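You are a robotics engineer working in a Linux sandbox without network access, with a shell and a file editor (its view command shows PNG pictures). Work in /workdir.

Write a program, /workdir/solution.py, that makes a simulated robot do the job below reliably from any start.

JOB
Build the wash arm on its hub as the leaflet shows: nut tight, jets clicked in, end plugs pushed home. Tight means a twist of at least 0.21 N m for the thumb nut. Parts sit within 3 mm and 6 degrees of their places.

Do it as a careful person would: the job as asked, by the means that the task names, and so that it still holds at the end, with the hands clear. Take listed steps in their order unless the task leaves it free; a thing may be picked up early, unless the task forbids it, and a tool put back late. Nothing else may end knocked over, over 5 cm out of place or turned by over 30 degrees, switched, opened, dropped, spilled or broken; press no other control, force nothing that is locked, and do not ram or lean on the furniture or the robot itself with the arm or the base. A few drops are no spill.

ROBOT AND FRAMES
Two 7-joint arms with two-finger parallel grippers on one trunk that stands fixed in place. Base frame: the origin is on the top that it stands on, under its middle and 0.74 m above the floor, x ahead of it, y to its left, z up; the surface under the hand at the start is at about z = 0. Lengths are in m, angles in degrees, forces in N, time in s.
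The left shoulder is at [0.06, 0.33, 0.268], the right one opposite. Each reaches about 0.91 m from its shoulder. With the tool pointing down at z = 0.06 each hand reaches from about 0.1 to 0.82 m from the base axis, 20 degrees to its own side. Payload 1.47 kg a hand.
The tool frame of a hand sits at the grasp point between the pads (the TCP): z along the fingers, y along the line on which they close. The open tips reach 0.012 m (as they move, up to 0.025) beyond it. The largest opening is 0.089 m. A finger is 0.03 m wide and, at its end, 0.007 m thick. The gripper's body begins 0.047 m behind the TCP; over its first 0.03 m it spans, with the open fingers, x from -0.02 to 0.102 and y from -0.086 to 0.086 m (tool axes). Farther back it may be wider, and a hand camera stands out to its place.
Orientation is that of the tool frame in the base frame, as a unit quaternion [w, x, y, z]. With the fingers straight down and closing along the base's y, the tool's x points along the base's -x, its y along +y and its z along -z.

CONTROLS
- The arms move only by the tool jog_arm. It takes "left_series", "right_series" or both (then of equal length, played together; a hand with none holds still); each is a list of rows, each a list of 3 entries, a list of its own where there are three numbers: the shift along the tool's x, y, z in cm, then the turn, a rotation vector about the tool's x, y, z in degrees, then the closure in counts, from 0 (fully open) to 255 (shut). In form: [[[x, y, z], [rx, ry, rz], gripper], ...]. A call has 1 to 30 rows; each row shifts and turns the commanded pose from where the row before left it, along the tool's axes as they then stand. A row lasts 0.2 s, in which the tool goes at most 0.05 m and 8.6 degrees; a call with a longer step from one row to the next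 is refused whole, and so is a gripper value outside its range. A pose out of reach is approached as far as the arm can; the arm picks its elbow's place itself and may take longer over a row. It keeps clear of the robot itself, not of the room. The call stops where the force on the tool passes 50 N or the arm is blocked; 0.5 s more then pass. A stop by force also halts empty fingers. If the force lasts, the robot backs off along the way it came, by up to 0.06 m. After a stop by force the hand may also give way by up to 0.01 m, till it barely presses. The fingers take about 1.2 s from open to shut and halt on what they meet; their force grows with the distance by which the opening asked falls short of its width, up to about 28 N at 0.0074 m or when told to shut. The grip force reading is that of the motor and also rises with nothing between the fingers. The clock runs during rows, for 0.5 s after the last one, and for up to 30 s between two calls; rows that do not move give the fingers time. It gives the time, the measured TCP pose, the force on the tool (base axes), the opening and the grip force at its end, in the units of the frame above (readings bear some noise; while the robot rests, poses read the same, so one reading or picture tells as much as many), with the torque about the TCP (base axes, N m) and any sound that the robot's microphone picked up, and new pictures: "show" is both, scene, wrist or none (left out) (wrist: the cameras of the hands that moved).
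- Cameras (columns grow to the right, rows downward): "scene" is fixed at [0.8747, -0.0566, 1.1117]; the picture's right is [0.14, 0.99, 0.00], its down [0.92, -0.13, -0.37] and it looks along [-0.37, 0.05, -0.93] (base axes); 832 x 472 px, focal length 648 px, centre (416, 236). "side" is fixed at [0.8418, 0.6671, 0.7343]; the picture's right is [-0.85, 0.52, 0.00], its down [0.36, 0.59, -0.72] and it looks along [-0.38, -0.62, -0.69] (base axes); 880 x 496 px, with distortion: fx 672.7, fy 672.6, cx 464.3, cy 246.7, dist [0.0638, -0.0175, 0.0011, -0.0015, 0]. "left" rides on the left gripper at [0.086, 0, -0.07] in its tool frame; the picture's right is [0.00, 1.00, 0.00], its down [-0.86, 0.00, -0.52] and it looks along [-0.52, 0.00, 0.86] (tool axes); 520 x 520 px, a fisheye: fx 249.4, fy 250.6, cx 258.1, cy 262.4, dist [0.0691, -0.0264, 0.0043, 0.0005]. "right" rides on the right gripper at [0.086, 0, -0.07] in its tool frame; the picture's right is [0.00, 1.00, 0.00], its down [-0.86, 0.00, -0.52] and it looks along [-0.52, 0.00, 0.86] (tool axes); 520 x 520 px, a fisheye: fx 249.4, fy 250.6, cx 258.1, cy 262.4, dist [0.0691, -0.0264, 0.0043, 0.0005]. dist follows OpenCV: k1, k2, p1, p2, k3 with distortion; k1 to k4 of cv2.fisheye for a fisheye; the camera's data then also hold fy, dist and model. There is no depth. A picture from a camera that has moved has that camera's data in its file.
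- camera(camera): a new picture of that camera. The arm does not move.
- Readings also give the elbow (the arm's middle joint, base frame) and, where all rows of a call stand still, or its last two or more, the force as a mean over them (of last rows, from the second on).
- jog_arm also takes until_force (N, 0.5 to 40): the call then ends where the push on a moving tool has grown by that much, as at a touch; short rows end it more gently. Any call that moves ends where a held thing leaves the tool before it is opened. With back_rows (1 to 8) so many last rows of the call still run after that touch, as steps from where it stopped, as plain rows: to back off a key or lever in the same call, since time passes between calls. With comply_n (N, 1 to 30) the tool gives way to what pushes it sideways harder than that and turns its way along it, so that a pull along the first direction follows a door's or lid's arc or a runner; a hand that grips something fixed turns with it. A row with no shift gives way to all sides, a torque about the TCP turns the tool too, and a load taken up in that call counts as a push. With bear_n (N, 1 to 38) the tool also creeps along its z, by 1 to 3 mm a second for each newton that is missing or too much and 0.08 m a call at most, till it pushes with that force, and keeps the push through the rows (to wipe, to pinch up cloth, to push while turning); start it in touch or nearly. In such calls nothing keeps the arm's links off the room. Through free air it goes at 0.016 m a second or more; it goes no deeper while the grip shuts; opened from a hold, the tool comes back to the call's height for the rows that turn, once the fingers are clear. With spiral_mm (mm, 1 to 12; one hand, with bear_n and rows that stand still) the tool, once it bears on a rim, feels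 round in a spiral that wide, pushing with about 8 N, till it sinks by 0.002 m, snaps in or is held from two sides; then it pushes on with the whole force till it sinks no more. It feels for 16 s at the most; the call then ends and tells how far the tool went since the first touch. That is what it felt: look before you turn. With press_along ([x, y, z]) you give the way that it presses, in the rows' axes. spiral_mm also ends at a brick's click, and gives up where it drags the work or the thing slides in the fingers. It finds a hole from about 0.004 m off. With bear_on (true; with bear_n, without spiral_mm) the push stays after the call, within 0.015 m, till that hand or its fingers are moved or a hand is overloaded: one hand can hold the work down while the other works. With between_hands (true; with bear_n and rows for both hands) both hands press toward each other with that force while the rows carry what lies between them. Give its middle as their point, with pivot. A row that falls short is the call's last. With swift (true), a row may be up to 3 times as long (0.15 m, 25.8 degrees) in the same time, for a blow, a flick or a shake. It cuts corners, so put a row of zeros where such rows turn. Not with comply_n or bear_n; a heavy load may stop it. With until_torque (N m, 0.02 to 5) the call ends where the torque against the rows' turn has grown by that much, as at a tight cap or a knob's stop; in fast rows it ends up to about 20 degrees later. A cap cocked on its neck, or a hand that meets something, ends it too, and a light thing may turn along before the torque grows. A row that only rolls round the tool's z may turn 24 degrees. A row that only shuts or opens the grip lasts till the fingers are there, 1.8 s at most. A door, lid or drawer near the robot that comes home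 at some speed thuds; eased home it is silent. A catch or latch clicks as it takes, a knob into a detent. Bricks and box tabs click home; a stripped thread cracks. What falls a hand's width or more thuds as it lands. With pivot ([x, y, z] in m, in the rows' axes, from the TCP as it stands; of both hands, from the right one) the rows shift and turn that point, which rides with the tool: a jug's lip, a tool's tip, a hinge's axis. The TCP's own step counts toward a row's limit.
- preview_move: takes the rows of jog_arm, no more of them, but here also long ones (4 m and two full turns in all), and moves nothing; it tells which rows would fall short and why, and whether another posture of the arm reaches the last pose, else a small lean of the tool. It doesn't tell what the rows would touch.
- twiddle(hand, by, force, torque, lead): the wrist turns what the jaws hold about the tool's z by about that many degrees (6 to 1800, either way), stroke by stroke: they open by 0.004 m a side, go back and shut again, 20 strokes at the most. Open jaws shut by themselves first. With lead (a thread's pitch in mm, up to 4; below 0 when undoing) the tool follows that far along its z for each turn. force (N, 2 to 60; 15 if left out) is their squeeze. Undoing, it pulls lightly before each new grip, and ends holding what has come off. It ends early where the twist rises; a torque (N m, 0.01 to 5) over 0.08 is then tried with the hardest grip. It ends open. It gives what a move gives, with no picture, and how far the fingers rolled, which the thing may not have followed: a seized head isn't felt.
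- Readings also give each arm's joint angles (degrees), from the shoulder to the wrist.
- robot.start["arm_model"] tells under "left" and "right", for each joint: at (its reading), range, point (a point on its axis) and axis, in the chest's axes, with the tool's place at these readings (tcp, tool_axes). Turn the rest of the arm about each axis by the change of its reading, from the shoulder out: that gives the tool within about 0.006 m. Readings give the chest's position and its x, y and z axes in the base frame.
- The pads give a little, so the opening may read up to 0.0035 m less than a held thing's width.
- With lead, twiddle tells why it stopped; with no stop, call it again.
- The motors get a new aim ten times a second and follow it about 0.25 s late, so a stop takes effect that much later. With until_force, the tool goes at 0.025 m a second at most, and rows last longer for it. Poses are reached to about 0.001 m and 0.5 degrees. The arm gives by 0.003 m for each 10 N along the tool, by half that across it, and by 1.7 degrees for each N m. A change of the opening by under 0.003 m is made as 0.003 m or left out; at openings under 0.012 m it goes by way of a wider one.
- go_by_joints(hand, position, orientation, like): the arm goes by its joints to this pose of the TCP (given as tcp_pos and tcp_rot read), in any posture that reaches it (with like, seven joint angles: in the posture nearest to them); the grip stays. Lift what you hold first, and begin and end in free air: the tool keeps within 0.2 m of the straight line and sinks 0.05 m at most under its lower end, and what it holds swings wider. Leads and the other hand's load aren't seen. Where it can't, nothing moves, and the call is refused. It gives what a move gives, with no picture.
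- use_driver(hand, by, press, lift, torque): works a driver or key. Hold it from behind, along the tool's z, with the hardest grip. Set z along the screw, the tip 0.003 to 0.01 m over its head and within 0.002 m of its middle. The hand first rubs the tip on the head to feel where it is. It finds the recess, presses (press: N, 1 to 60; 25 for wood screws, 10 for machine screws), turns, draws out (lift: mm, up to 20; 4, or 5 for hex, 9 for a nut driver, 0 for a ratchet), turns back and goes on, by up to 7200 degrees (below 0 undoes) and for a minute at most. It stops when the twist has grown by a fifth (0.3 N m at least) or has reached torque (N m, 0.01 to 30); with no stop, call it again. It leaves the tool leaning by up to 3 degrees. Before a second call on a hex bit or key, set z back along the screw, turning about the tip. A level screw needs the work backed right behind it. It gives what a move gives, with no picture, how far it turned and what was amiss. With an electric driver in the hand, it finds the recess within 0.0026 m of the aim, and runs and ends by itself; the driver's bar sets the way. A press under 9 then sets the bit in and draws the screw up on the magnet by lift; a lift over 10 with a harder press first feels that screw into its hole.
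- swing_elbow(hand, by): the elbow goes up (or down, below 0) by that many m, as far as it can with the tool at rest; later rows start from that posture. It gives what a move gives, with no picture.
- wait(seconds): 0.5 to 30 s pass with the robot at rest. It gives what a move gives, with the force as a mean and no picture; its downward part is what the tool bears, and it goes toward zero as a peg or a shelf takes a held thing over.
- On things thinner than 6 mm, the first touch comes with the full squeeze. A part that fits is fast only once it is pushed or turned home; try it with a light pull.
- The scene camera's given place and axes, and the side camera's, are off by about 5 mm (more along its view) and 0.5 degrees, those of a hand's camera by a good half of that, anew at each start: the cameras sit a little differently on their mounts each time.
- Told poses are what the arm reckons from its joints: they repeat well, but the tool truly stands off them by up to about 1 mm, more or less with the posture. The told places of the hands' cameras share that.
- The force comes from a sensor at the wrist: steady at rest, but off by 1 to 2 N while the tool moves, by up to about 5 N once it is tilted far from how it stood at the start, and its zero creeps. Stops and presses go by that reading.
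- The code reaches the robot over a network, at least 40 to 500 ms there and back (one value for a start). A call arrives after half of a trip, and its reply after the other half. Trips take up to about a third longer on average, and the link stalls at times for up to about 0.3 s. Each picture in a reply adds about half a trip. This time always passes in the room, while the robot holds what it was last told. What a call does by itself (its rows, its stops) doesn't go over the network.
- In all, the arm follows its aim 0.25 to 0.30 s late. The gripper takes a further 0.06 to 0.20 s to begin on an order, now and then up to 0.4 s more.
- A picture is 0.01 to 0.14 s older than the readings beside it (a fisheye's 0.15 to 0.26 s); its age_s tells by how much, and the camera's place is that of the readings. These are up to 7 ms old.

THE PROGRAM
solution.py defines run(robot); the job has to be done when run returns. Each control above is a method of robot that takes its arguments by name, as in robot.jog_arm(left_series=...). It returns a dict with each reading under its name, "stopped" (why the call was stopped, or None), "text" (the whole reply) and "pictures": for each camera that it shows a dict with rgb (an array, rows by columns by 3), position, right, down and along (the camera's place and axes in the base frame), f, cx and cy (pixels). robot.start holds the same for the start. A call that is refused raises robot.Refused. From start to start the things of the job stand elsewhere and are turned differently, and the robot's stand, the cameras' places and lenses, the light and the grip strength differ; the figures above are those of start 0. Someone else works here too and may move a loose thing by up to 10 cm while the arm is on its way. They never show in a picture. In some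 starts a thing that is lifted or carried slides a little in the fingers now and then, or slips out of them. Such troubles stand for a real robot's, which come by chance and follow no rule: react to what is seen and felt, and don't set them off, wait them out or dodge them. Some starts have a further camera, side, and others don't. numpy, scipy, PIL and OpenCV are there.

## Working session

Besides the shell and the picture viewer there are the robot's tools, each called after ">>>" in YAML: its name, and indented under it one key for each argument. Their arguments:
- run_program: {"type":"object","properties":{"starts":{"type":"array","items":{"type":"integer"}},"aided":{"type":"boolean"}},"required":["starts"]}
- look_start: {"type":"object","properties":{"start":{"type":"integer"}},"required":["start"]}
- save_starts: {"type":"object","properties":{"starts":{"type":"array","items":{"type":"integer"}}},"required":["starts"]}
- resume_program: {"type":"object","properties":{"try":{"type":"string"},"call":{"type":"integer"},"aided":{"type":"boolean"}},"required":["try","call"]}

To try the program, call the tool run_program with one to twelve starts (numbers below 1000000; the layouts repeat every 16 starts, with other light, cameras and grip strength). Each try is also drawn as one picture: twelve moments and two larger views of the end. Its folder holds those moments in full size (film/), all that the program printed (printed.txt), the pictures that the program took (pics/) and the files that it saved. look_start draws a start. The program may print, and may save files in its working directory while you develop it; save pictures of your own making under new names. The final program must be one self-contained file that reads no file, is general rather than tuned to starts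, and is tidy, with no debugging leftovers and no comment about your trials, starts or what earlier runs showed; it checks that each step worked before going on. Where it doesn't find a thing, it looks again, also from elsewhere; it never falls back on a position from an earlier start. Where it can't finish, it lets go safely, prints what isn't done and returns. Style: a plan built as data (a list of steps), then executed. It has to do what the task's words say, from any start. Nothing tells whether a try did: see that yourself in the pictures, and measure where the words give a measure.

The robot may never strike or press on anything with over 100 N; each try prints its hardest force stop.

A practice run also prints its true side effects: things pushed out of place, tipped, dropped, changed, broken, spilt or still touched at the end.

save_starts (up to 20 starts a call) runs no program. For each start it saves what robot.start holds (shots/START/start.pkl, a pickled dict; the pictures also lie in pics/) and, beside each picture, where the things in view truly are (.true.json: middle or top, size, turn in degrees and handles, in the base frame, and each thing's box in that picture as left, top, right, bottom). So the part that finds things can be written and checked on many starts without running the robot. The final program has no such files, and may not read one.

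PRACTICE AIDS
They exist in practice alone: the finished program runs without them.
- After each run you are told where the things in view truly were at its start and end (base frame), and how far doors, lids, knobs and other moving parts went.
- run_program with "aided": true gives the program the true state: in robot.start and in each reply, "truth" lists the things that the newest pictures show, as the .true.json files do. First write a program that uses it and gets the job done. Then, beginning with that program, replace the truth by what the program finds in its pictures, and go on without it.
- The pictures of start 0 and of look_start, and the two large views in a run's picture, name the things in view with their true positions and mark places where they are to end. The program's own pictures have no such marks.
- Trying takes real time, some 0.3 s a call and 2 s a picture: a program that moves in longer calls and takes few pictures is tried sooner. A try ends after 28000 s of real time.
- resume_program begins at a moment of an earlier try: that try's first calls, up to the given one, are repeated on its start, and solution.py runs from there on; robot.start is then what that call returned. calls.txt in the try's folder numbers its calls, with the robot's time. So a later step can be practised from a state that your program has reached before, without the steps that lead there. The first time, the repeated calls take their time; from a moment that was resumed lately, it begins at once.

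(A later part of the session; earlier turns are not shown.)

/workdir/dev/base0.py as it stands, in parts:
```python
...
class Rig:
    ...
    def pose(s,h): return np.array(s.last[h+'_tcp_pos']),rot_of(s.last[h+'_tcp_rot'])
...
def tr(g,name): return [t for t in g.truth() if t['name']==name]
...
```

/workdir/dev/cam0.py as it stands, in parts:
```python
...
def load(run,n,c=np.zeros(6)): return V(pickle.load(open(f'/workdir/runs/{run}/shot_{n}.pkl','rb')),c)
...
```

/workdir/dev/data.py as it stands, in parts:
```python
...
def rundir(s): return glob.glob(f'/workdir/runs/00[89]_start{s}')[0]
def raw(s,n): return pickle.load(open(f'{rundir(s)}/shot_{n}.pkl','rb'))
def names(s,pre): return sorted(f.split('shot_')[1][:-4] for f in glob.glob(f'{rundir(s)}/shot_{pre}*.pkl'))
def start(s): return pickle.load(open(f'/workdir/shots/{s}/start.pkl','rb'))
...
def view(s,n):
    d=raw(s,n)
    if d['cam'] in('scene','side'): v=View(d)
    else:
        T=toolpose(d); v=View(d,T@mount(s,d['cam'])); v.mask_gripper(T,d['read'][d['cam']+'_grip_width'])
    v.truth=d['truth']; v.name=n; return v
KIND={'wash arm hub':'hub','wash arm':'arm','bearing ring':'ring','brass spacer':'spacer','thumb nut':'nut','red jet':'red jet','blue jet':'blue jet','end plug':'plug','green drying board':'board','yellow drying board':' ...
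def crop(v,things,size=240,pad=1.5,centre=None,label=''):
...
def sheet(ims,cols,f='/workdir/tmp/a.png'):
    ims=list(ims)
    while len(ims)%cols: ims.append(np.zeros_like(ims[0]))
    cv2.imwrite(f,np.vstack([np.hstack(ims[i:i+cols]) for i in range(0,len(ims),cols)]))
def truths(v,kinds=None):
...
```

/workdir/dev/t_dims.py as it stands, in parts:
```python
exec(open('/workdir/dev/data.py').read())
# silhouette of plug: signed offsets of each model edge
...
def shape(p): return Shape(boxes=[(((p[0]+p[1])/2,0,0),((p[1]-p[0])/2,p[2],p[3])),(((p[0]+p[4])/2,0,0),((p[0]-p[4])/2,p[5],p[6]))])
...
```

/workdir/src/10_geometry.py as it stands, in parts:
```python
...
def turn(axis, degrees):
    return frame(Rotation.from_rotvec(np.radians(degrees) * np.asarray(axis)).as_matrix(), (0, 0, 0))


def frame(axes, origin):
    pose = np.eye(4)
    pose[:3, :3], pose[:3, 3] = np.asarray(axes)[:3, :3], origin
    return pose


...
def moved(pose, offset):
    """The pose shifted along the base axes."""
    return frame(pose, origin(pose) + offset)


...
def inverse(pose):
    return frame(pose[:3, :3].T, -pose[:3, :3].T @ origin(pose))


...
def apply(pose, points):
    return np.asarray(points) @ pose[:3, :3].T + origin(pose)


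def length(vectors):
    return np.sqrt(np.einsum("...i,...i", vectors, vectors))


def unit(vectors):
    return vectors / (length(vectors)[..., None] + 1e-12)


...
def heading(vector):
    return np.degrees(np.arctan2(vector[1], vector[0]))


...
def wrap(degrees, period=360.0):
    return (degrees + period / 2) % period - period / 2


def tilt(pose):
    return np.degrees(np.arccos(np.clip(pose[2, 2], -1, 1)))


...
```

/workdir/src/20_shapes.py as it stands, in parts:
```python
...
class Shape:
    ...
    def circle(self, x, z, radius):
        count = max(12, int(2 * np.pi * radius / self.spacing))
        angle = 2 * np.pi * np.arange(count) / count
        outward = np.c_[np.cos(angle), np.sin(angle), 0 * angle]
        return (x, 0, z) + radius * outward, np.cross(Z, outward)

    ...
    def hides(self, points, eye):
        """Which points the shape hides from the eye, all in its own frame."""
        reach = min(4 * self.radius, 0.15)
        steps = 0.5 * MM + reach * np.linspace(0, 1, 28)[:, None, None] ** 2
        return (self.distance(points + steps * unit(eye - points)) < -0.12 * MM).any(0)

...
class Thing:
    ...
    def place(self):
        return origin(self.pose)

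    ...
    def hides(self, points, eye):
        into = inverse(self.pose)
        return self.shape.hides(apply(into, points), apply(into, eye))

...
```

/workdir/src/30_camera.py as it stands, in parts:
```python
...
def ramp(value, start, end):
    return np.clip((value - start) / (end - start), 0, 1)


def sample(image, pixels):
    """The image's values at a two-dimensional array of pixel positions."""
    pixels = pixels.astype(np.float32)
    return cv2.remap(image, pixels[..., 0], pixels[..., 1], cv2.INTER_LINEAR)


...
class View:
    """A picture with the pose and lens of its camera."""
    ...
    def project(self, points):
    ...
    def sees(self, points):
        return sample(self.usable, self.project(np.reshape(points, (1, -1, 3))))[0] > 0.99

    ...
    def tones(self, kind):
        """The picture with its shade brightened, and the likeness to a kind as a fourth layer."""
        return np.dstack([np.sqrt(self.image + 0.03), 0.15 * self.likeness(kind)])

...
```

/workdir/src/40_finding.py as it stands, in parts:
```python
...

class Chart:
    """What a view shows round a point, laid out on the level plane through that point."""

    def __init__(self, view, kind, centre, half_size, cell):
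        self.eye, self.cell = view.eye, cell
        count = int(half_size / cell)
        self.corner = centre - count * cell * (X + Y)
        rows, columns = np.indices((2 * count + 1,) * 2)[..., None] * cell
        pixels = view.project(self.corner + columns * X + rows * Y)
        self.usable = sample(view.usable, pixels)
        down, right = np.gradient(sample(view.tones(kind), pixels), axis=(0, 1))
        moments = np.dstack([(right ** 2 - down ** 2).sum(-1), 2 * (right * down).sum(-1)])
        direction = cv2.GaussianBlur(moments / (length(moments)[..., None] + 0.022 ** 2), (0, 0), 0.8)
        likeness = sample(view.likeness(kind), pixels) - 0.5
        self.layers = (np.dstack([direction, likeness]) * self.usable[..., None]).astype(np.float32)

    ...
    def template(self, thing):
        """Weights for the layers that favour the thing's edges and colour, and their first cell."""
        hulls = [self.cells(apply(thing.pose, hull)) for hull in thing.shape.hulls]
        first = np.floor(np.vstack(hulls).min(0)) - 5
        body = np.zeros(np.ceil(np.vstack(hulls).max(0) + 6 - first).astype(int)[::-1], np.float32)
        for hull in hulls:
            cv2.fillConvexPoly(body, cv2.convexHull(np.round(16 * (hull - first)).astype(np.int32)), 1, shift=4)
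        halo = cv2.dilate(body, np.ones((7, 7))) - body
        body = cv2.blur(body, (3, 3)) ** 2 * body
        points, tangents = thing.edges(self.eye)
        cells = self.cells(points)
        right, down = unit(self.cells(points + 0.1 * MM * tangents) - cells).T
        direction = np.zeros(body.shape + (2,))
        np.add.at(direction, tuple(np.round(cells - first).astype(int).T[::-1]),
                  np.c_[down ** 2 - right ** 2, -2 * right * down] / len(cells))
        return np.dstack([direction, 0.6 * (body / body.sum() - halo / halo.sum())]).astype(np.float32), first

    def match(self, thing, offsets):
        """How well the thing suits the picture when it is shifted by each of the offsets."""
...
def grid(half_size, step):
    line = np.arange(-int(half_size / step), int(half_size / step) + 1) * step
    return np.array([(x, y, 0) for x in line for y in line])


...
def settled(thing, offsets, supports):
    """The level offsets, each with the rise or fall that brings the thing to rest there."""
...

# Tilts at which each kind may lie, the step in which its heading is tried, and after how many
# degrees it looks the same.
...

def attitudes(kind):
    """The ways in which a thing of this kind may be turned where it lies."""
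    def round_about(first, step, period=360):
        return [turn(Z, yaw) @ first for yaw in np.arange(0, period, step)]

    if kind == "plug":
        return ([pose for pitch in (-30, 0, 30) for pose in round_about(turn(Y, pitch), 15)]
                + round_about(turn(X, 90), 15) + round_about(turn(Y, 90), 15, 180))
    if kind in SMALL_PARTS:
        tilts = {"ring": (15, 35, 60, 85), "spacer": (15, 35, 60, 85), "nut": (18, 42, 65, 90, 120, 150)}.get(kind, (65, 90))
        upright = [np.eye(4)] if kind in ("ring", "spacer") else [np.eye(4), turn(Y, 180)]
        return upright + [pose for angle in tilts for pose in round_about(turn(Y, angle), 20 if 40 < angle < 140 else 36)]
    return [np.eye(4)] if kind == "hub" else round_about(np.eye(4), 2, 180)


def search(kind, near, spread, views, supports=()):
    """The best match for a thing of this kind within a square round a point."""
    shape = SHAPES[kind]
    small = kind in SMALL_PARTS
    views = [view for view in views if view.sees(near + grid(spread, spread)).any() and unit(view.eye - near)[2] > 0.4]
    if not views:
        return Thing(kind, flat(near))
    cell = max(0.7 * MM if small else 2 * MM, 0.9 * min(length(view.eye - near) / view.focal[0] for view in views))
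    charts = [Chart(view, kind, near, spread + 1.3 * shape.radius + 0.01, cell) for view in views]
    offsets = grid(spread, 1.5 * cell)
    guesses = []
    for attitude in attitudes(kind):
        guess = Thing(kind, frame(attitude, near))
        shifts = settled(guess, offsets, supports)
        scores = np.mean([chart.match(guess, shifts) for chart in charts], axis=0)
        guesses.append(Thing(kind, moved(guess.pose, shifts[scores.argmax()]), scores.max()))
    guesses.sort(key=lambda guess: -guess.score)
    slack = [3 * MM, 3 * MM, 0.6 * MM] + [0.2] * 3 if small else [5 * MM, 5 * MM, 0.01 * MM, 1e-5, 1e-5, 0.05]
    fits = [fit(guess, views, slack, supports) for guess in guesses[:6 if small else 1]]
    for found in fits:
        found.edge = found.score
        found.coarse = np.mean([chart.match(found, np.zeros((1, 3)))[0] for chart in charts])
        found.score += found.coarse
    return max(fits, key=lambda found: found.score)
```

View /workdir/tmp/a.png

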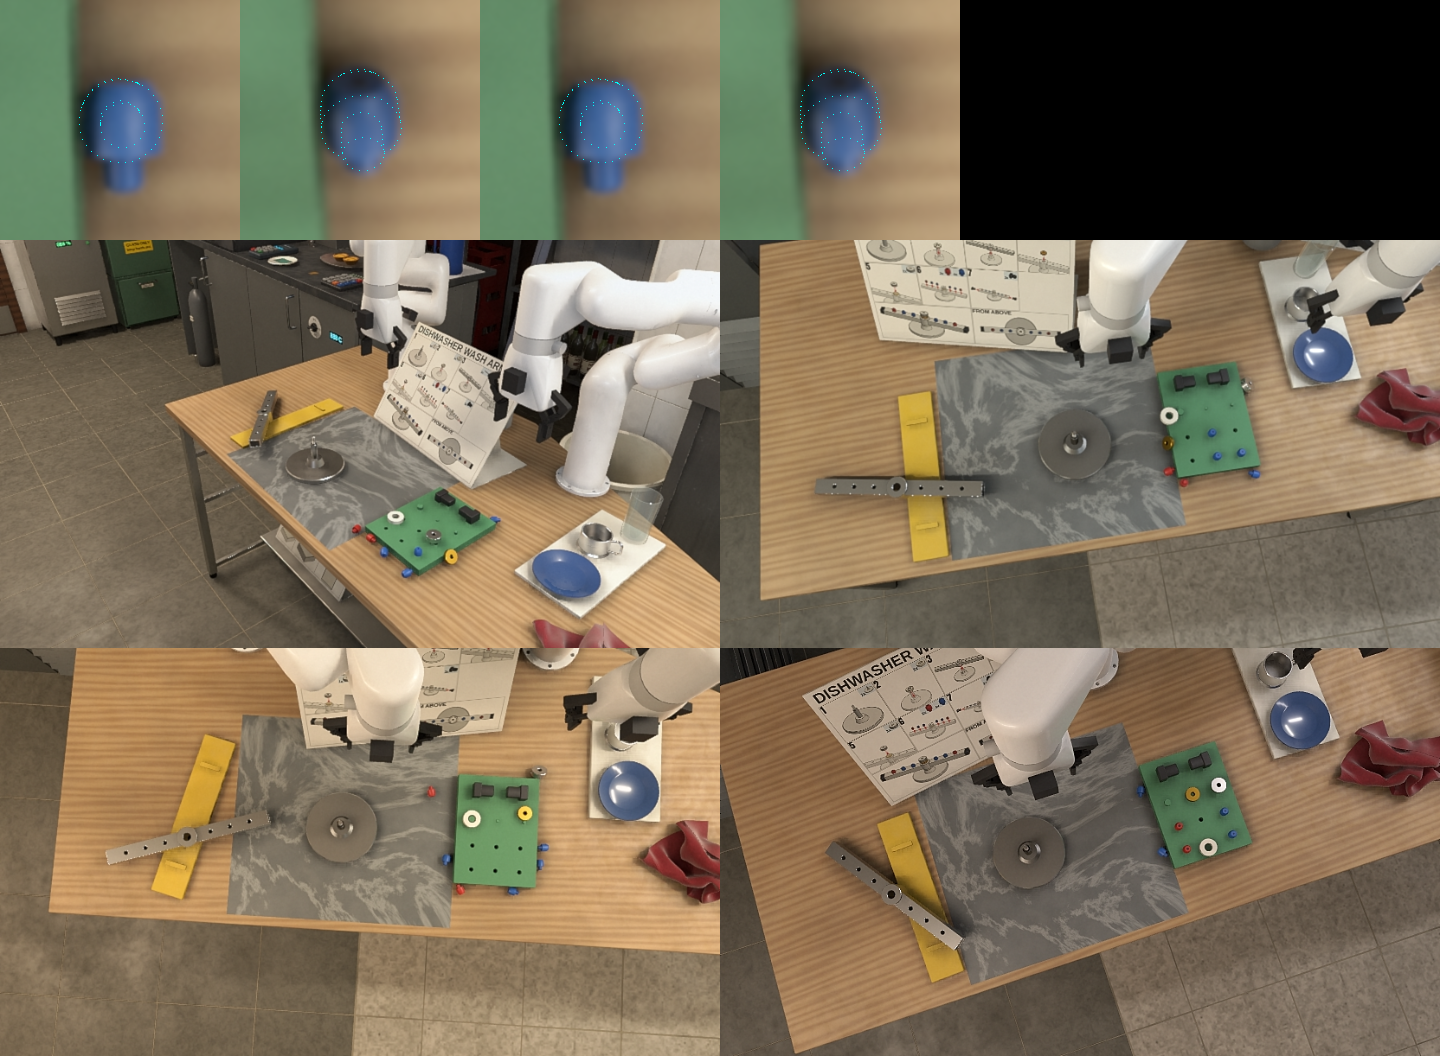

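```bash
cd /workdir && export OMP_NUM_THREADS=1 OPENBLAS_NUM_THREADS=1; cat > dev/t_jet.py <<'E'
exec(open('/workdir/dev/data.py').read())
# margins between the right state and the best wrong state, by score component
def parts(ch,t):
    out=[]
    for c in ch:
        L=c.layers; r=[]
        for m in([1,1,0],[0,0,1]):
            c.layers=(L*np.float32(m)); r.append(c.match(t,np.zeros((1,3)))[0])
        c.layers=L; out.append(r)
    return np.mean(out,0)
R=[]
for s in eval(sys.argv[1]):
    V=[view(s,n) for n in names(s,'r')]; board=truths(view(s,'sv0'),['board']); SV=[view(s,'sv0'),view(s,'sv1')]
    for t in truths(view(s,'scene'),['blue jet','red jet']):
        ok=[v for v in V if v.sees(t.place+grid(.014,.014)).all() and not board[0].hides(t.place[None]+[0,0,-.003 if t.tilt else .004],v.eye)[0] and unit(v.eye-t.place)[2]>0.6 and any(length(u.place-t.place)<.003 for u in truths(v,[t.kind]))]
        ok.sort(key=lambda v:length(v.eye-t.place)); ok=ok[:2]
        if len(ok)<2: continue
        ch=[Chart(v,t.kind,t.place,.035,.7*MM) for v in ok]; off=grid(.008,.001); G=[]
        for a in attitudes(t.kind):
            g=Thing(t.kind,frame(a,t.place)); sh=settled(g,off,board); sc=np.mean([c.match(g,sh) for c in ch],0); G.append(Thing(t.kind,moved(g.pose,sh[sc.argmax()]),sc.max()))
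        G.sort(key=lambda g:-g.score)
        right=[g for g in G if abs(tilt(g.pose)-t.tilt)<30][0]
        wrong=[g for g in G if g.pose[:3,2]@right.pose[:3,2]<0.3][:3]
        sl=[3*MM,3*MM,.6*MM,.2,.2,.2]; r=fit(right,ok,sl,board); W=[fit(w,ok,sl,board) for w in wrong]
        a=np.r_[r.score,parts(ch,r)]; b=np.array([np.r_[w.score,parts(ch,w)] for w in W])
        R.append(np.r_[s,t.tilt,G.index(right),a,(a-b).min(0),(a-b).sum(1).min()])
R=np.array(R); print(len(R)); print(R[np.argsort(R[:,-1])[:10]]); print('min',R.min(0)); print('med',np.median(R,0))
E
python3 dev/t_jet.py 'range(0,16,2)' & python3 dev/t_jet.py 'range(1,16,2)'; wait
```

```text
48
[[ 4.   90.    0.    0.35  0.28  0.49  0.02 -0.09  0.09  0.03]
 [ 6.    0.    0.    0.35  0.68  0.52  0.02  0.08  0.    0.11]
 [ 0.   90.    0.    0.53  0.45  0.55  0.13 -0.06  0.07  0.13]
 [ 8.   90.    0.    0.54  0.43  0.55  0.12 -0.06  0.07  0.14]
 [ 8.   90.    2.    0.57  0.42  0.55  0.19 -0.1   0.08  0.16]
 [ 6.    0.    0.    0.45  0.71  0.55  0.06  0.11  0.02  0.18]
 [10.   90.    0.    0.58  0.43  0.55  0.18 -0.08  0.1   0.19]
 [ 0.    0.    0.    0.45  0.76  0.51  0.11  0.09  0.02  0.22]
 [ 6.    0.    0.    0.48  0.8   0.51  0.1   0.11  0.01  0.23]
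 [ 6.    0.    0.    0.48  0.69  0.53  0.08  0.14  0.02  0.24]]
min [ 0.    0.    0.    0.35  0.28  0.44  0.02 -0.11  0.    0.03]
med [ 7.   90.    0.    0.57  0.52  0.55  0.2   0.11  0.1   0.42]
48
[[  1.    90.     1.     0.44   0.41   0.53   0.01  -0.07   0.07   0.01]
 [  3.   180.     0.     0.6    0.66   0.54   0.11   0.02  -0.     0.12]
 [  1.     0.     0.     0.45   0.73   0.54   0.04   0.1    0.01   0.15]
 [ 13.     0.     0.     0.55   0.75   0.56   0.06   0.1    0.01   0.16]
 [ 11.     0.     0.     0.45   0.68   0.56   0.05   0.12   0.01   0.17]
 [ 11.     0.     0.     0.47   0.76   0.51   0.13   0.1    0.01   0.25]
 [ 13.     0.     0.     0.58   0.82   0.51   0.14   0.1    0.01   0.26]
 [  9.     0.     0.     0.61   0.82   0.51   0.18   0.1    0.01   0.29]
 [ 11.    90.     0.     0.53   0.51   0.54   0.13   0.09   0.05   0.29]
 [  7.    90.     0.     0.61   0.3    0.53   0.23  -0.07   0.1    0.29]]
min [ 1.    0.    0.    0.44  0.3   0.5   0.01 -0.07 -0.    0.01]
med [ 8.   45.    0.    0.57  0.67  0.55  0.2   0.1   0.1   0.42]
```

```bash
cd /workdir && export OMP_NUM_THREADS=1 OPENBLAS_NUM_THREADS=1; python3 - <<'E'
s=open('src/40_finding.py').read()
s=s.replace('''        return np.dstack([direction, 0.6 * (body / body.sum() - halo / halo.sum())]).astype(np.float32), first''','''        colour = (body / body.sum() - halo / halo.sum()) * (1.2 if thing.kind in VIVID else 0.4)
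        return np.dstack([direction / 2, colour]).astype(np.float32), first''')
a=s.index('# Tilts at which'); b=s.index('def attitudes')
s=s[:a]+s[b:]
s=s.replace('''class Chart:''','''JETS = ("red jet", "blue jet")
SMALL_PARTS = ("ring", "spacer", "nut", "plug") + JETS
VIVID = ("spacer", "board", "rest") + JETS
JET_STEM = 8 * MM


class Chart:''')
s=s.replace('''    return [np.eye(4)] if kind == "hub" else round_about(np.eye(4), 2, 180)''','''    if kind == "leaflet":
        return round_about(turn(Z, -45) @ turn(Y, 60), 3, 90)
    return [np.eye(4)] if kind == "hub" else round_about(np.eye(4), 3, 180)''')
s=s.replace('''        found.score += found.coarse
''','''        found.score += found.coarse - 0.15 * ramp(abs(settled(found, np.zeros((1, 3)), supports)[0, 2]), 1.5 * MM, 5 * MM)
''').replace("cell = max(0.7 * MM if small else 2 * MM,","cell = max(0.7 * MM if small else shape.radius / 60,")
open('src/40_finding.py','w').write(s)
E
cat > dev/t_big.py <<'E'
exec(open('/workdir/dev/data.py').read())
H={'hub':0,'board':0,'rest':0,'tray':0,'arm':.025,'leaflet':.133}
ims=[]
for s in eval(sys.argv[2]):
    v=View(start(s)['pictures']['scene']); tr=json.load(open(glob.glob(f'shots/{s}/pics/*scene*.true.json')[0]))
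    if isinstance(tr,dict): tr=[x for x in tr.values() if isinstance(x,list)][0]
    out=[];F=[]
    for k in sys.argv[1].split(','):
        t0=time.time()
        R=sorted([search(k,np.array([x,y,H[k]]),.13,[v]) for x in((.2,) if k in('leaflet','tray') else (.35,.6)) for y in np.arange(-.875,.7,.25)],key=lambda f:-f.score)
        t=truths(tr,[k])[0]; f=R[0]; F.append(f)
        second=[r.score for r in R if length(r.place-f.place)>.06][0]
        out.append(f'{k} {((f.place-t.place)[:2]/MM).round()} {wrap(heading(f.pose[:3,1])-heading(t.pose[:3,1])+(90 if k=="leaflet" else 0),180)*(k!="hub"):.0f}d {f.score:.2f}/{second:.2f} {time.time()-t0:.0f}s')
    print(s,' | '.join(out),flush=True)
E
python3 dev/t_big.py hub,board,arm 'range(20)' > tmp/o1.txt & timeout 570 python3 dev/t_big.py leaflet,tray,rest 'range(20)' > tmp/o2.txt; wait; cat tmp/o1.txt tmp/o2.txt
```

```text
0 hub [ 4. -5.] 0d 0.76/0.46 1s | board [ 2. -4.] 0d 2.22/0.67 10s | arm [ 5. -7.] 0d 1.15/0.78 9s
1 hub [-5. -5.] 0d 0.76/0.48 1s | board [-5. -2.] -0d 2.16/0.68 10s | arm [ -5. -10.] 1d 1.01/0.65 9s
2 hub [ 8. 14.] 0d 0.89/0.48 1s | board [7. 8.] -0d 1.89/0.60 9s | arm [25. 39.] -2d 0.87/0.65 9s
3 hub [8. 0.] -0d 0.76/0.41 1s | board [ 8. -3.] -0d 2.04/0.64 9s | arm [7. 0.] 0d 1.00/0.76 10s
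4 hub [-294.  565.] 0d 0.46/0.37 1s | board [ 3. -9.] 0d 1.96/0.69 9s | arm [ 6. -1.] 1d 1.11/0.69 9sTraceback (most recent call last):
  File "/workdir/dev/t_big.py", line 11, in <module>
    t=truths(tr,[k])[0]; f=R[0]; F.append(f)
      ~~~~~~~~~~~~~~^^^
IndexError: list index out of range
Traceback (most recent call last):
  File "/workdir/dev/t_big.py", line 11, in <module>
    t=truths(tr,[k])[0]; f=R[0]; F.append(f)
      ~~~~~~~~~~~~~~^^^
IndexError: list index out of range
```

```bash
cd /workdir && python3 - <<'E'
exec(open('/workdir/dev/data.py').read())
tr=json.load(open(glob.glob(f'shots/0/pics/*scene*.true.json')[0])); print(type(tr), [t['name'] for t in (tr if isinstance(tr,list) else [x for x in tr.values() if isinstance(x,list)][0])])
tr=json.load(open(glob.glob(f'shots/5/pics/*scene*.true.json')[0])); print([t['name'] for t in (tr if isinstance(tr,list) else [x for x in tr.values() if isinstance(x,list)][0])])
print([t['name'] for t in raw(0,'scene')['truth']])
print(os.listdir('runs/008_start0')[:50] if os.path.exists('runs/008_start0') else os.listdir(rundir(0)))
sheet([cv2.resize(start(s)['pictures']['scene']['rgb'][...,::-1],(720,408)) for s in (4,5)],2)
E
```

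```text
<class 'dict'> ['wash arm hub', 'bearing ring', 'wash arm', 'end plug', 'end plug', 'brass spacer', 'blue jet', 'blue jet', 'red jet', 'blue jet', 'blue jet', 'red jet', 'thumb nut', 'wash arm leaflet', 'green drying board', 'glass holder']
['wash arm hub', 'bearing ring', 'wash arm', 'end plug', 'end plug', 'brass spacer', 'blue jet', 'blue jet', 'red jet', 'blue jet', 'blue jet', 'red jet', 'thumb nut', 'blue saucer', 'glass holder', 'white serving board']
['wash arm hub', 'bearing ring', 'wash arm', 'end plug', 'end plug', 'brass spacer', 'blue jet', 'blue jet', 'red jet', 'blue jet', 'blue jet', 'red jet', 'thumb nut', 'yellow drying board', 'glass holder', 'blue saucer']
['shot_r07.pkl', 'shot_hubr2.pkl', 'film', 'shot_r03.pkl', 'shot_r04.pkl', 'shot_r01.pkl', 'calls.txt', 'shot_r02.pkl', 'shot_hubr1.pkl', 'solution.py', 'shot_sv1.pkl', 'shot_arm0.pkl', 'shot_r00.pkl', 'shot_sv0.pkl', 'shot_r11.pkl', 'shot_r09.pkl', 'shot_r06.pkl', 'shot_arm2.pkl', 'shot_arm1.pkl', 'shot_hubl3.pkl', 'printed.txt', 'shot_hubr0.pkl', 'shot_side.pkl', 'shot_hubr3.pkl', 'shot_r08.pkl', 'shot_hubl0.pkl', 'pics', 'shot_hubl2.pkl', 'shot_r10.pkl', 'shot_scene.pkl', 'shot_hubl1.pkl', 'shot_r05.pkl', 'film.png']
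```

View /workdir/tmp/a.png

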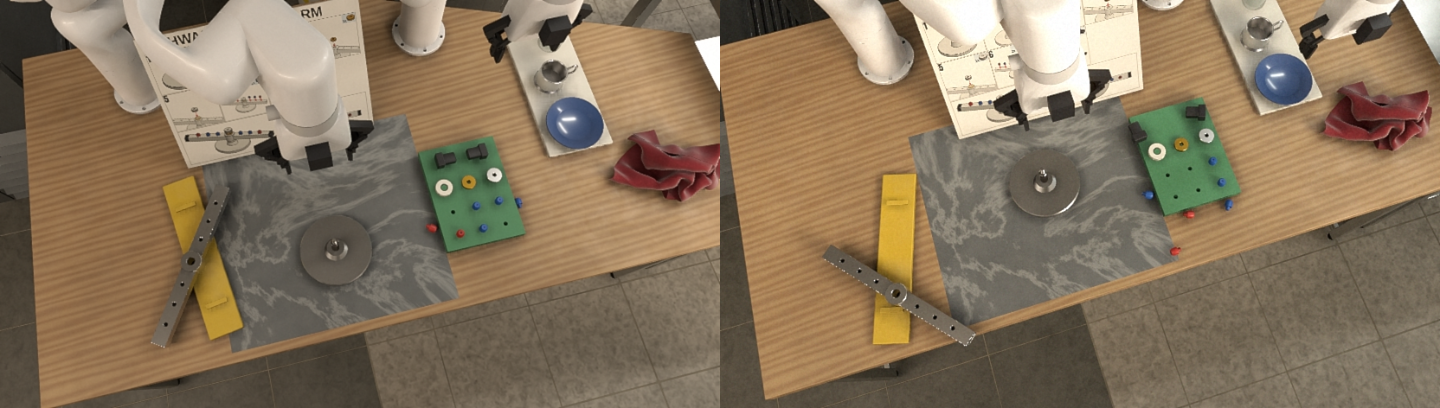

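```bash
cd /workdir && export OMP_NUM_THREADS=1 OPENBLAS_NUM_THREADS=1; cat >> dev/data.py <<'E'
def alltruth(s):
    f=f'/workdir/tmp/truth{s%16}.pkl'
    if not os.path.exists(f):
        L=[]
        for p in sorted(glob.glob(f'/workdir/shots/{s%16}/pics/*.true.json'),key=lambda p:'scene' not in p):
            tr=json.load(open(p)); tr=[x for x in tr.values() if isinstance(x,list)][0]
            have={t['name'] for t in L}; L+=[t for t in tr if t['name'] not in have]
        for n in names(s%16,''):
            have={t['name'] for t in L}; L+=[t for t in raw(s%16,n)['truth'] if t['name'] not in have]
        pickle.dump(L,open(f,'wb'))
    return pickle.load(open(f,'rb'))
E
sed -i 's/; tr=json.load(open(glob.glob(f.shots.*$/; tr=alltruth(s)/; /isinstance(tr,dict)/d' dev/t_big.py
python3 - <<'E'
s=open('/workdir/src/40_finding.py').read()
s=s.replace("down, right = np.gradient(sample(view.tones(kind), pixels), axis=(0, 1))","tones = sample(view.tones(kind), pixels)\n        tones[..., :3] += 1.5 * (tones[..., :3] - tones[..., :3].mean(-1, keepdims=True))\n        down, right = np.gradient(tones, axis=(0, 1))")
s=s.replace("0.022 ** 2","(0.022 if kind in SMALL_PARTS else 0.008) ** 2")
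open('/workdir/src/40_finding.py','w').write(s)
exec(open('/workdir/dev/data.py').read())
for s in range(16): print(s,[(t.kind,t.place[:2].tolist(),t.yaw) for t in truths(alltruth(s),['hub','arm','leaflet','tray','board'])])
E
timeout 560 python3 dev/t_big.py hub,arm 'range(20)' > tmp/o1.txt & timeout 560 python3 dev/t_big.py leaflet,tray 'range(20)' > tmp/o2.txt; wait; paste tmp/o1.txt tmp/o2.txt
```

```text
0 [('hub', [0.425, -0.094], 121.0), ('arm', [0.529, -0.385], 52.0), ('leaflet', [0.181, -0.032], 96.0), ('board', [0.48, 0.23], 90.0)]
1 [('hub', [0.515, -0.067], 101.0), ('arm', [0.558, -0.404], -87.0), ('leaflet', [0.203, -0.02], 95.0), ('board', [0.48, 0.23], 90.0)]
2 [('hub', [0.539, -0.129], -32.0), ('arm', [0.527, -0.401], 52.0), ('leaflet', [0.184, -0.017], 84.0), ('board', [0.48, 0.23], 90.0)]
3 [('hub', [0.442, -0.502], 78.0), ('arm', [0.485, -0.861], 80.0), ('board', [0.43, -0.22], 90.0), ('tray', [0.235, 0.05], 90.0)]
4 [('hub', [0.535, 0.021], 169.0), ('arm', [0.498, -0.268], 149.0), ('board', [0.48, 0.33], 90.0), ('leaflet', [0.183, -0.044], 90.0)]
5 [('hub', [0.451, -0.071], 14.0), ('arm', [0.595, -0.41], -137.0), ('tray', [0.285, 0.5], 90.0), ('leaflet', [0.205, -0.008], 90.0), ('board', [0.48, 0.23], 90.0)]
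6 [('hub', [0.454, -0.007], 95.0), ('arm', [0.457, -0.294], -116.0), ('board', [0.455, 0.316], 100.0), ('leaflet', [0.165, 0.018], 90.0), ('tray', [0.285, 0.6], 90.0)]
7 [('hub', [0.462, 0.073], -141.0), ('arm', [0.406, -0.283], 116.0), ('board', [0.48, 0.33], 90.0), ('leaflet', [0.159, 0.016], 89.0), ('tray', [0.285, 0.6], 90.0)]
8 [('hub', [0.493, -0.096], 93.0), ('arm', [0.536, -0.409], -72.0), ('leaflet', [0.2, 0.011], 99.0), ('board', [0.48, 0.23], 90.0), ('tray', [0.285, 0.5], 90.0)]
9 [('hub', [0.496, -0.073], -5.0), ('arm', [0.438, -0.368], -33.0), ('board', [0.48, 0.23], 90.0), ('leaflet', [0.175, -0.002], 93.0)]
10 [('hub', [0.484, -0.496], 92.0), ('arm', [0.398, -0.766], 43.0), ('board', [0.43, -0.22], 90.0), ('leaflet', [0.109, -0.676], 95.0), ('tray', [0.235, 0.05], 90.0)]
11 [('hub', [0.433, -0.567], 88.0), ('arm', [0.455, -0.861], 96.0), ('board', [0.406, -0.227], 105.0), ('leaflet', [0.095, -0.614], 94.0), ('tray', [0.235, 0.05], 90.0)]
12 [('hub', [0.432, -0.05], -136.0), ('arm', [0.536, -0.403], -78.0), ('tray', [0.285, 0.5], 90.0), ('leaflet', [0.203, 0.021], 88.0), ('board', [0.48, 0.23], 90.0)]
13 [('hub', [0.418, -0.581], -123.0), ('arm', [0.418, -0.865], 36.0), ('tray', [0.235, 0.05], 90.0), ('leaflet', [0.105, -0.634], 99.0), ('board', [0.43, -0.22], 90.0)]
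14 [('hub', [0.425, -0.048], 21.0), ('arm', [0.505, -0.376], 161.0), ('leaflet', [0.159, -0.009], 91.0), ('board', [0.48, 0.23], 90.0)]
15 [('hub', [0.403, -0.489], -143.0), ('arm', [0.481, -0.78], -132.0), ('leaflet', [0.154, -0.641], 87.0), ('board', [0.43, -0.22], 90.0), ('tray', [0.235, 0.05], 90.0)]
0 hub [ 4. -5.] 0d 0.83/0.50 1s | arm [ 5. -7.] 0d 1.20/0.81 10s	
1 hub [-5. -5.] 0d 0.84/0.51 1s | arm [-6. -9.] 1d 1.05/0.71 10s	
2 hub [ 8. 14.] 0d 0.95/0.51 1s | arm [25. 39.] -2d 0.92/0.69 10s	
3 hub [8. 0.] -0d 0.84/0.42 1s | arm [7. 0.] 0d 1.04/0.80 11s	
4 hub [ 3. -4.] 0d 0.80/0.49 1s | arm [ 6. -1.] 1d 1.16/0.72 11s	
5 hub [ -2. -10.] -0d 0.78/0.50 1s | arm [ -3. -11.] -0d 1.32/0.74 13s	
6 hub [ 2. -7.] 0d 0.86/0.45 1s | arm [  4. -10.] 2d 1.06/0.84 12s	
7 hub [-1. -2.] -0d 0.78/0.43 1s | arm [1. 1.] 1d 0.93/0.84 10s	
8 hub [ 3. -4.] 0d 0.82/0.46 1s | arm [ 3. -1.] -0d 1.13/0.81 13s	
9 hub [5. 2.] 0d 0.87/0.42 1s | arm [3. 1.] -0d 1.15/0.64 11s	
10 hub [-2. -3.] 0d 0.90/0.52 1s | arm [-0.  1.] -0d 1.14/0.83 10s	
11 hub [ -9. -10.] -0d 0.87/0.48 1s | arm [ -9. -13.] 2d 1.09/0.81 10s	
12 hub [-5.  0.] -0d 0.77/0.44 1s | arm [-9. -1.] -0d 1.04/0.70 12s	
13 hub [ -5. -10.] -0d 0.89/0.47 1s | arm [ -8. -12.] -1d 1.26/0.79 10s	
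14 hub [-3. -9.] -0d 0.94/0.55 1s | arm [ -3. -11.] 0d 1.28/0.70 12s	
15 hub [-13. -10.] -0d 0.93/0.52 1s | arm [-9. -8.] -0d 1.08/0.68 10s	
16 hub [-1.  2.] 0d 0.75/0.48 1s | arm [-3.  1.] -1d 1.16/0.81 10s	
17 hub [3. 2.] 0d 0.89/0.45 1s | arm [ 8. -2.] 2d 0.97/0.79 11s	
18 hub [ 3. -1.] 0d 1.00/0.52 1s | arm [ -3. -11.] -0d 1.13/0.84 11s	
19 hub [-12.  -4.] -0d 0.85/0.43 1s | arm [-11.  -6.] 1d 1.06/0.64 10s	Traceback (most recent call last):
  File "/workdir/dev/t_big.py", line 10, in <module>
    t=truths(tr,[k])[0]; f=R[0]; F.append(f)
      ~~~~~~~~~~~~~~^^^
IndexError: list index out of range
```

```bash
cd /workdir && export OMP_NUM_THREADS=1 OPENBLAS_NUM_THREADS=1; sed -i 's/t=truths(tr,\[k\])\[0\];/t=(truths(tr,[k])+[Thing(k,np.eye(4))])[0];/' dev/t_big.py
timeout 560 python3 dev/t_big.py leaflet,tray 'range(0,20,2)' > tmp/o1.txt & timeout 560 python3 dev/t_big.py leaflet,tray 'range(1,20,2)' > tmp/o2.txt; wait; cat tmp/o1.txt tmp/o2.txt | sort -n
```

```text
0 leaflet [39. -7.] -5d 0.52/0.41 2s | tray [286. 495.] 0d 1.16/0.76 5s
1 leaflet [ 8. -6.] -2d 0.91/0.52 2s | tray [276. 501.] -0d 1.09/1.08 4s
2 leaflet [33. 11.] -0d 1.24/0.41 2s | tray [299. 508.] -0d 1.21/0.79 4s
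3 leaflet [ 127. -665.] 77d 1.12/0.56 2s | tray [ 9. -6.] -0d 0.89/0.72 4s
4 leaflet [33. -8.] -3d 0.73/0.51 2s | tray [288. 586.] 0d 0.97/0.72 4s
5 leaflet [ 27. -12.] -3d 0.74/0.49 2s | tray [ -2. -10.] -0d 1.05/0.89 5s
6 leaflet [ 22. -12.] 1d 1.34/0.60 2s | tray [-10. -12.] 1d 0.84/0.75 5s
7 leaflet [21. -2.] 1d 0.98/0.50 2s | tray [-151.   12.] -45d 0.67/0.66 4s
8 leaflet [27. -1.] -0d 0.87/0.56 2s | tray [  5. -10.] -0d 0.74/0.63 5s
9 leaflet [ 30. 539.] 39d 0.46/0.45 2s | tray [287. 506.] -0d 0.82/0.62 5s
10 leaflet [17.  1.] 1d 1.13/0.74 2s | tray [-1. -7.] -1d 0.77/0.69 4s
11 leaflet [27. -9.] -1d 0.78/0.47 2s | tray [-10. -10.] 0d 1.16/0.79 4s
12 leaflet [28. -1.] 8d 0.62/0.61 2s | tray [-1.  2.] -1d 1.18/0.89 5s
13 leaflet [  6. -10.] -2d 0.58/0.54 2s | tray [ -1. -11.] -0d 0.91/0.73 4s
14 leaflet [ 26. -12.] -5d 0.67/0.44 2s | tray [280. 492.] 0d 1.10/0.83 5s
15 leaflet [  3. -17.] 0d 1.07/0.69 2s | tray [-21.  -9.] 0d 1.03/0.85 4s
16 leaflet [40. -1.] -9d 0.49/0.41 2s | tray [290. 497.] -0d 1.02/0.71 5s
17 leaflet [22.  0.] 0d 1.21/0.76 2s | tray [281. 501.] 0d 0.85/0.76 5s
18 leaflet [  8. -84.] 1d 0.85/0.72 3s | tray [284. 502.] 0d 1.45/1.01 5s
19 leaflet [ 114. -671.] 78d 0.97/0.64 2s | tray [-14.  -5.] -0d 1.00/0.78 4s
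```

```bash
cd /workdir
python3 - <<'E'
exec(open('/workdir/dev/data.py').read())
st=start(0); print(json.dumps(st['arm_model']['left'])); print(json.dumps(st['arm_model']['right'])); print({k:v for k,v in st['arm_model'].items() if k not in('left','right')})
print([k for k in st]); 
for s in (0,3,4,10): print(start(s)['chest position'],start(s)['chest axes'], start(s)['arm_model']==st['arm_model'],start(s)['left_joint angles'],start(s)['right_joint angles'])
sheet([start(s)['pictures']['side']['rgb'][...,::-1] for s in (0,3)],2)
E
```

```text
{"at": [81.11, -54.84, -39.18, 119.97, -32.32, 105.15, -133.43], "range": [[-175.0, 175.0], [-116.0, 118.0], [-175.0, 175.0], [-3.0, 181.0], [-175.0, 175.0], [-95.0, 178.0], [-175.0, 175.0]], "point": [[0.06, 0.33, 0.0], [0.06, 0.33, 0.0], [0.023, 0.5667, 0.1688], [0.0594, 0.5486, 0.202], [0.305, 0.3495, 0.3547], [0.305, 0.3495, 0.3547], [0.3572, 0.2943, 0.2577]], "axis": [[0.0, 0.0, -1.0], [0.988, 0.1546, 0.0], [0.1264, -0.8077, -0.5759], [0.7096, 0.4793, -0.5164], [-0.6636, 0.701, -0.2613], [0.7263, 0.6874, -0.0004], [0.0003, 0.0002, 1.0]], "slides": [false, false, false, false, false, false, false], "tcp": [0.3571, 0.2942, 0.1079], "tool_axes": [[-1.0, 0.0001, 0.0003], [0.0001, 1.0, -0.0002], [-0.0003, -0.0002, -1.0]]}
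{"at": [35.39, -9.94, 4.27, 116.76, 0.74, 73.16, -140.65], "range": [[-175.0, 175.0], [-116.0, 118.0], [-175.0, 175.0], [-3.0, 181.0], [-175.0, 175.0], [-95.0, 178.0], [-175.0, 175.0]], "point": [[0.06, -0.33, 0.0], [0.06, -0.33, 0.0], [0.0188, -0.3593, 0.2886], [0.0586, -0.3262, 0.2977], [0.3287, -0.1033, 0.2726], [0.3287, -0.1033, 0.2726], [0.3874, -0.0551, 0.1756]], "axis": [[0.0, 0.0, 1.0], [-0.5791, 0.8153, 0.0], [-0.1407, -0.0999, 0.985], [-0.6373, 0.7705, -0.0128], [0.7399, 0.6071, -0.2898], [-0.6344, 0.773, -0.0005], [0.0002, -0.0004, -1.0]], "slides": [false, false, false, false, false, false, false], "tcp": [0.3875, -0.0552, 0.0258], "tool_axes": [[-1.0, -0.0005, -0.0002], [-0.0005, 1.0, -0.0004], [0.0002, -0.0004, -1.0]]}
{}
['stopped', 'text', 'clock', 'left_tcp_pos', 'left_tcp_rot', 'left_force', 'left_ft_torque', 'left_grip_width', 'left_finger_force', 'left_joint angles', 'left_elbow', 'right_tcp_pos', 'right_tcp_rot', 'right_force', 'right_ft_torque', 'right_grip_width', 'right_finger_force', 'right_joint angles', 'right_elbow', 'chest position', 'chest axes', 'pictures', 'arm_model']
[-0.0002, -0.0001, 0.2681] [[1.0, 0.0, 0.0], [0.0, 1.0, 0.0], [0.0, 0.0, 1.0]] True [81.1, -54.8, -39.2, 120.0, -32.3, 105.2, -133.4] [35.4, -9.9, 4.3, 116.8, 0.7, 73.2, -140.7]
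[-0.0001, 0.0, 0.268] [[1.0, -0.0004, 0.0], [0.0004, 1.0, 0.0], [0.0, 0.0, 1.0]] False [43.2, 6.0, 7.4, 93.8, -0.8, 80.2, -129.4] [-57.1, -33.2, 30.3, 129.3, 16.3, 80.6, 146.2]
[-0.0, -0.0001, 0.2681] [[1.0, -0.0004, 0.0], [0.0004, 1.0, 0.0], [0.0, 0.0, 1.0]] False [-51.0, -40.4, 25.7, 128.4, 16.3, 89.0, 148.8] [32.8, 11.8, 9.8, 84.2, -2.0, 84.1, -137.3]
[0.0, -0.0, 0.268] [[1.0, 0.0, 0.0], [0.0, 1.0, 0.0], [0.0, 0.0, 1.0]] False [40.1, 8.3, 12.3, 89.2, -1.9, 82.7, -127.4] [-55.4, -39.3, 30.5, 124.0, 18.8, 91.1, 149.5]
```

View /workdir/tmp/a.png

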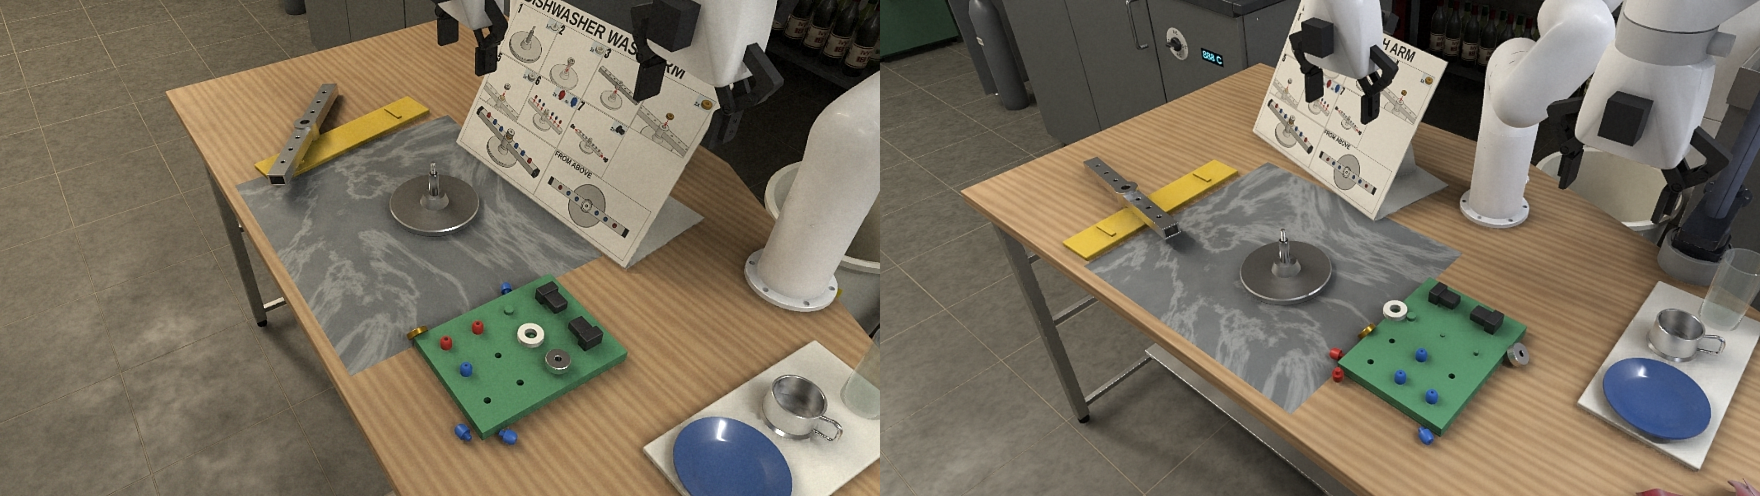

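```bash
cd /workdir && python3 - <<'E'
exec(open('/workdir/dev/data.py').read())
ims=[];C=[]
for s in range(20):
    st=start(s)
    for c in('scene','side'):
        if c not in st['pictures']: continue
        v=View(st['pictures'][c])
        for h in('left','right'):
            T=frame(np.diag([-1.,1,-1]),st[h+'_tcp_pos'])
            if v.sees(apply(T,[[0,0,0.01],[0,0,-.16],[.05,0,-.07],[-.07,0,-.12]])).all():
                d=apply(inverse(T),v.eye)-[0,0,-.1]; C.append((abs(unit(d)[1]),s,c,h,unit(d)))
C.sort(key=lambda a:-a[0])
for _,s,c,h,d in C[:4]+C[len(C)//3:][:1]+C[-1:]:
    st=start(s); v=View(st['pictures'][c]); T=frame(np.diag([-1.,1,-1]),st[h+'_tcp_pos'])
    r,cc=np.indices((640,520))*0.5*MM
    side=abs(d[1])>.45
    P=np.dstack([cc-.13,0*r,r-.28]) if side else np.dstack([0*r,cc-.13,r-.28])
    im=np.ascontiguousarray((sample(v.image,v.project(apply(T,P)))**.7*255).astype(np.uint8)[...,::-1])
    for x in range(-120,121,20):
        for z in range(-280,40,20): cv2.circle(im,(2*(x+130),2*(z+280)),3 if x==0 and z==0 else 2 if x%100==0 and z%100==0 else 1,(0,0,255),-1)
    cv2.putText(im,f'{s} {c} {h} {d} {"xz" if side else "yz"}',(2,14),0,.5,(0,255,255),1); ims.append(im)
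sheet(ims,3)
E
```

```text
(no output)
```

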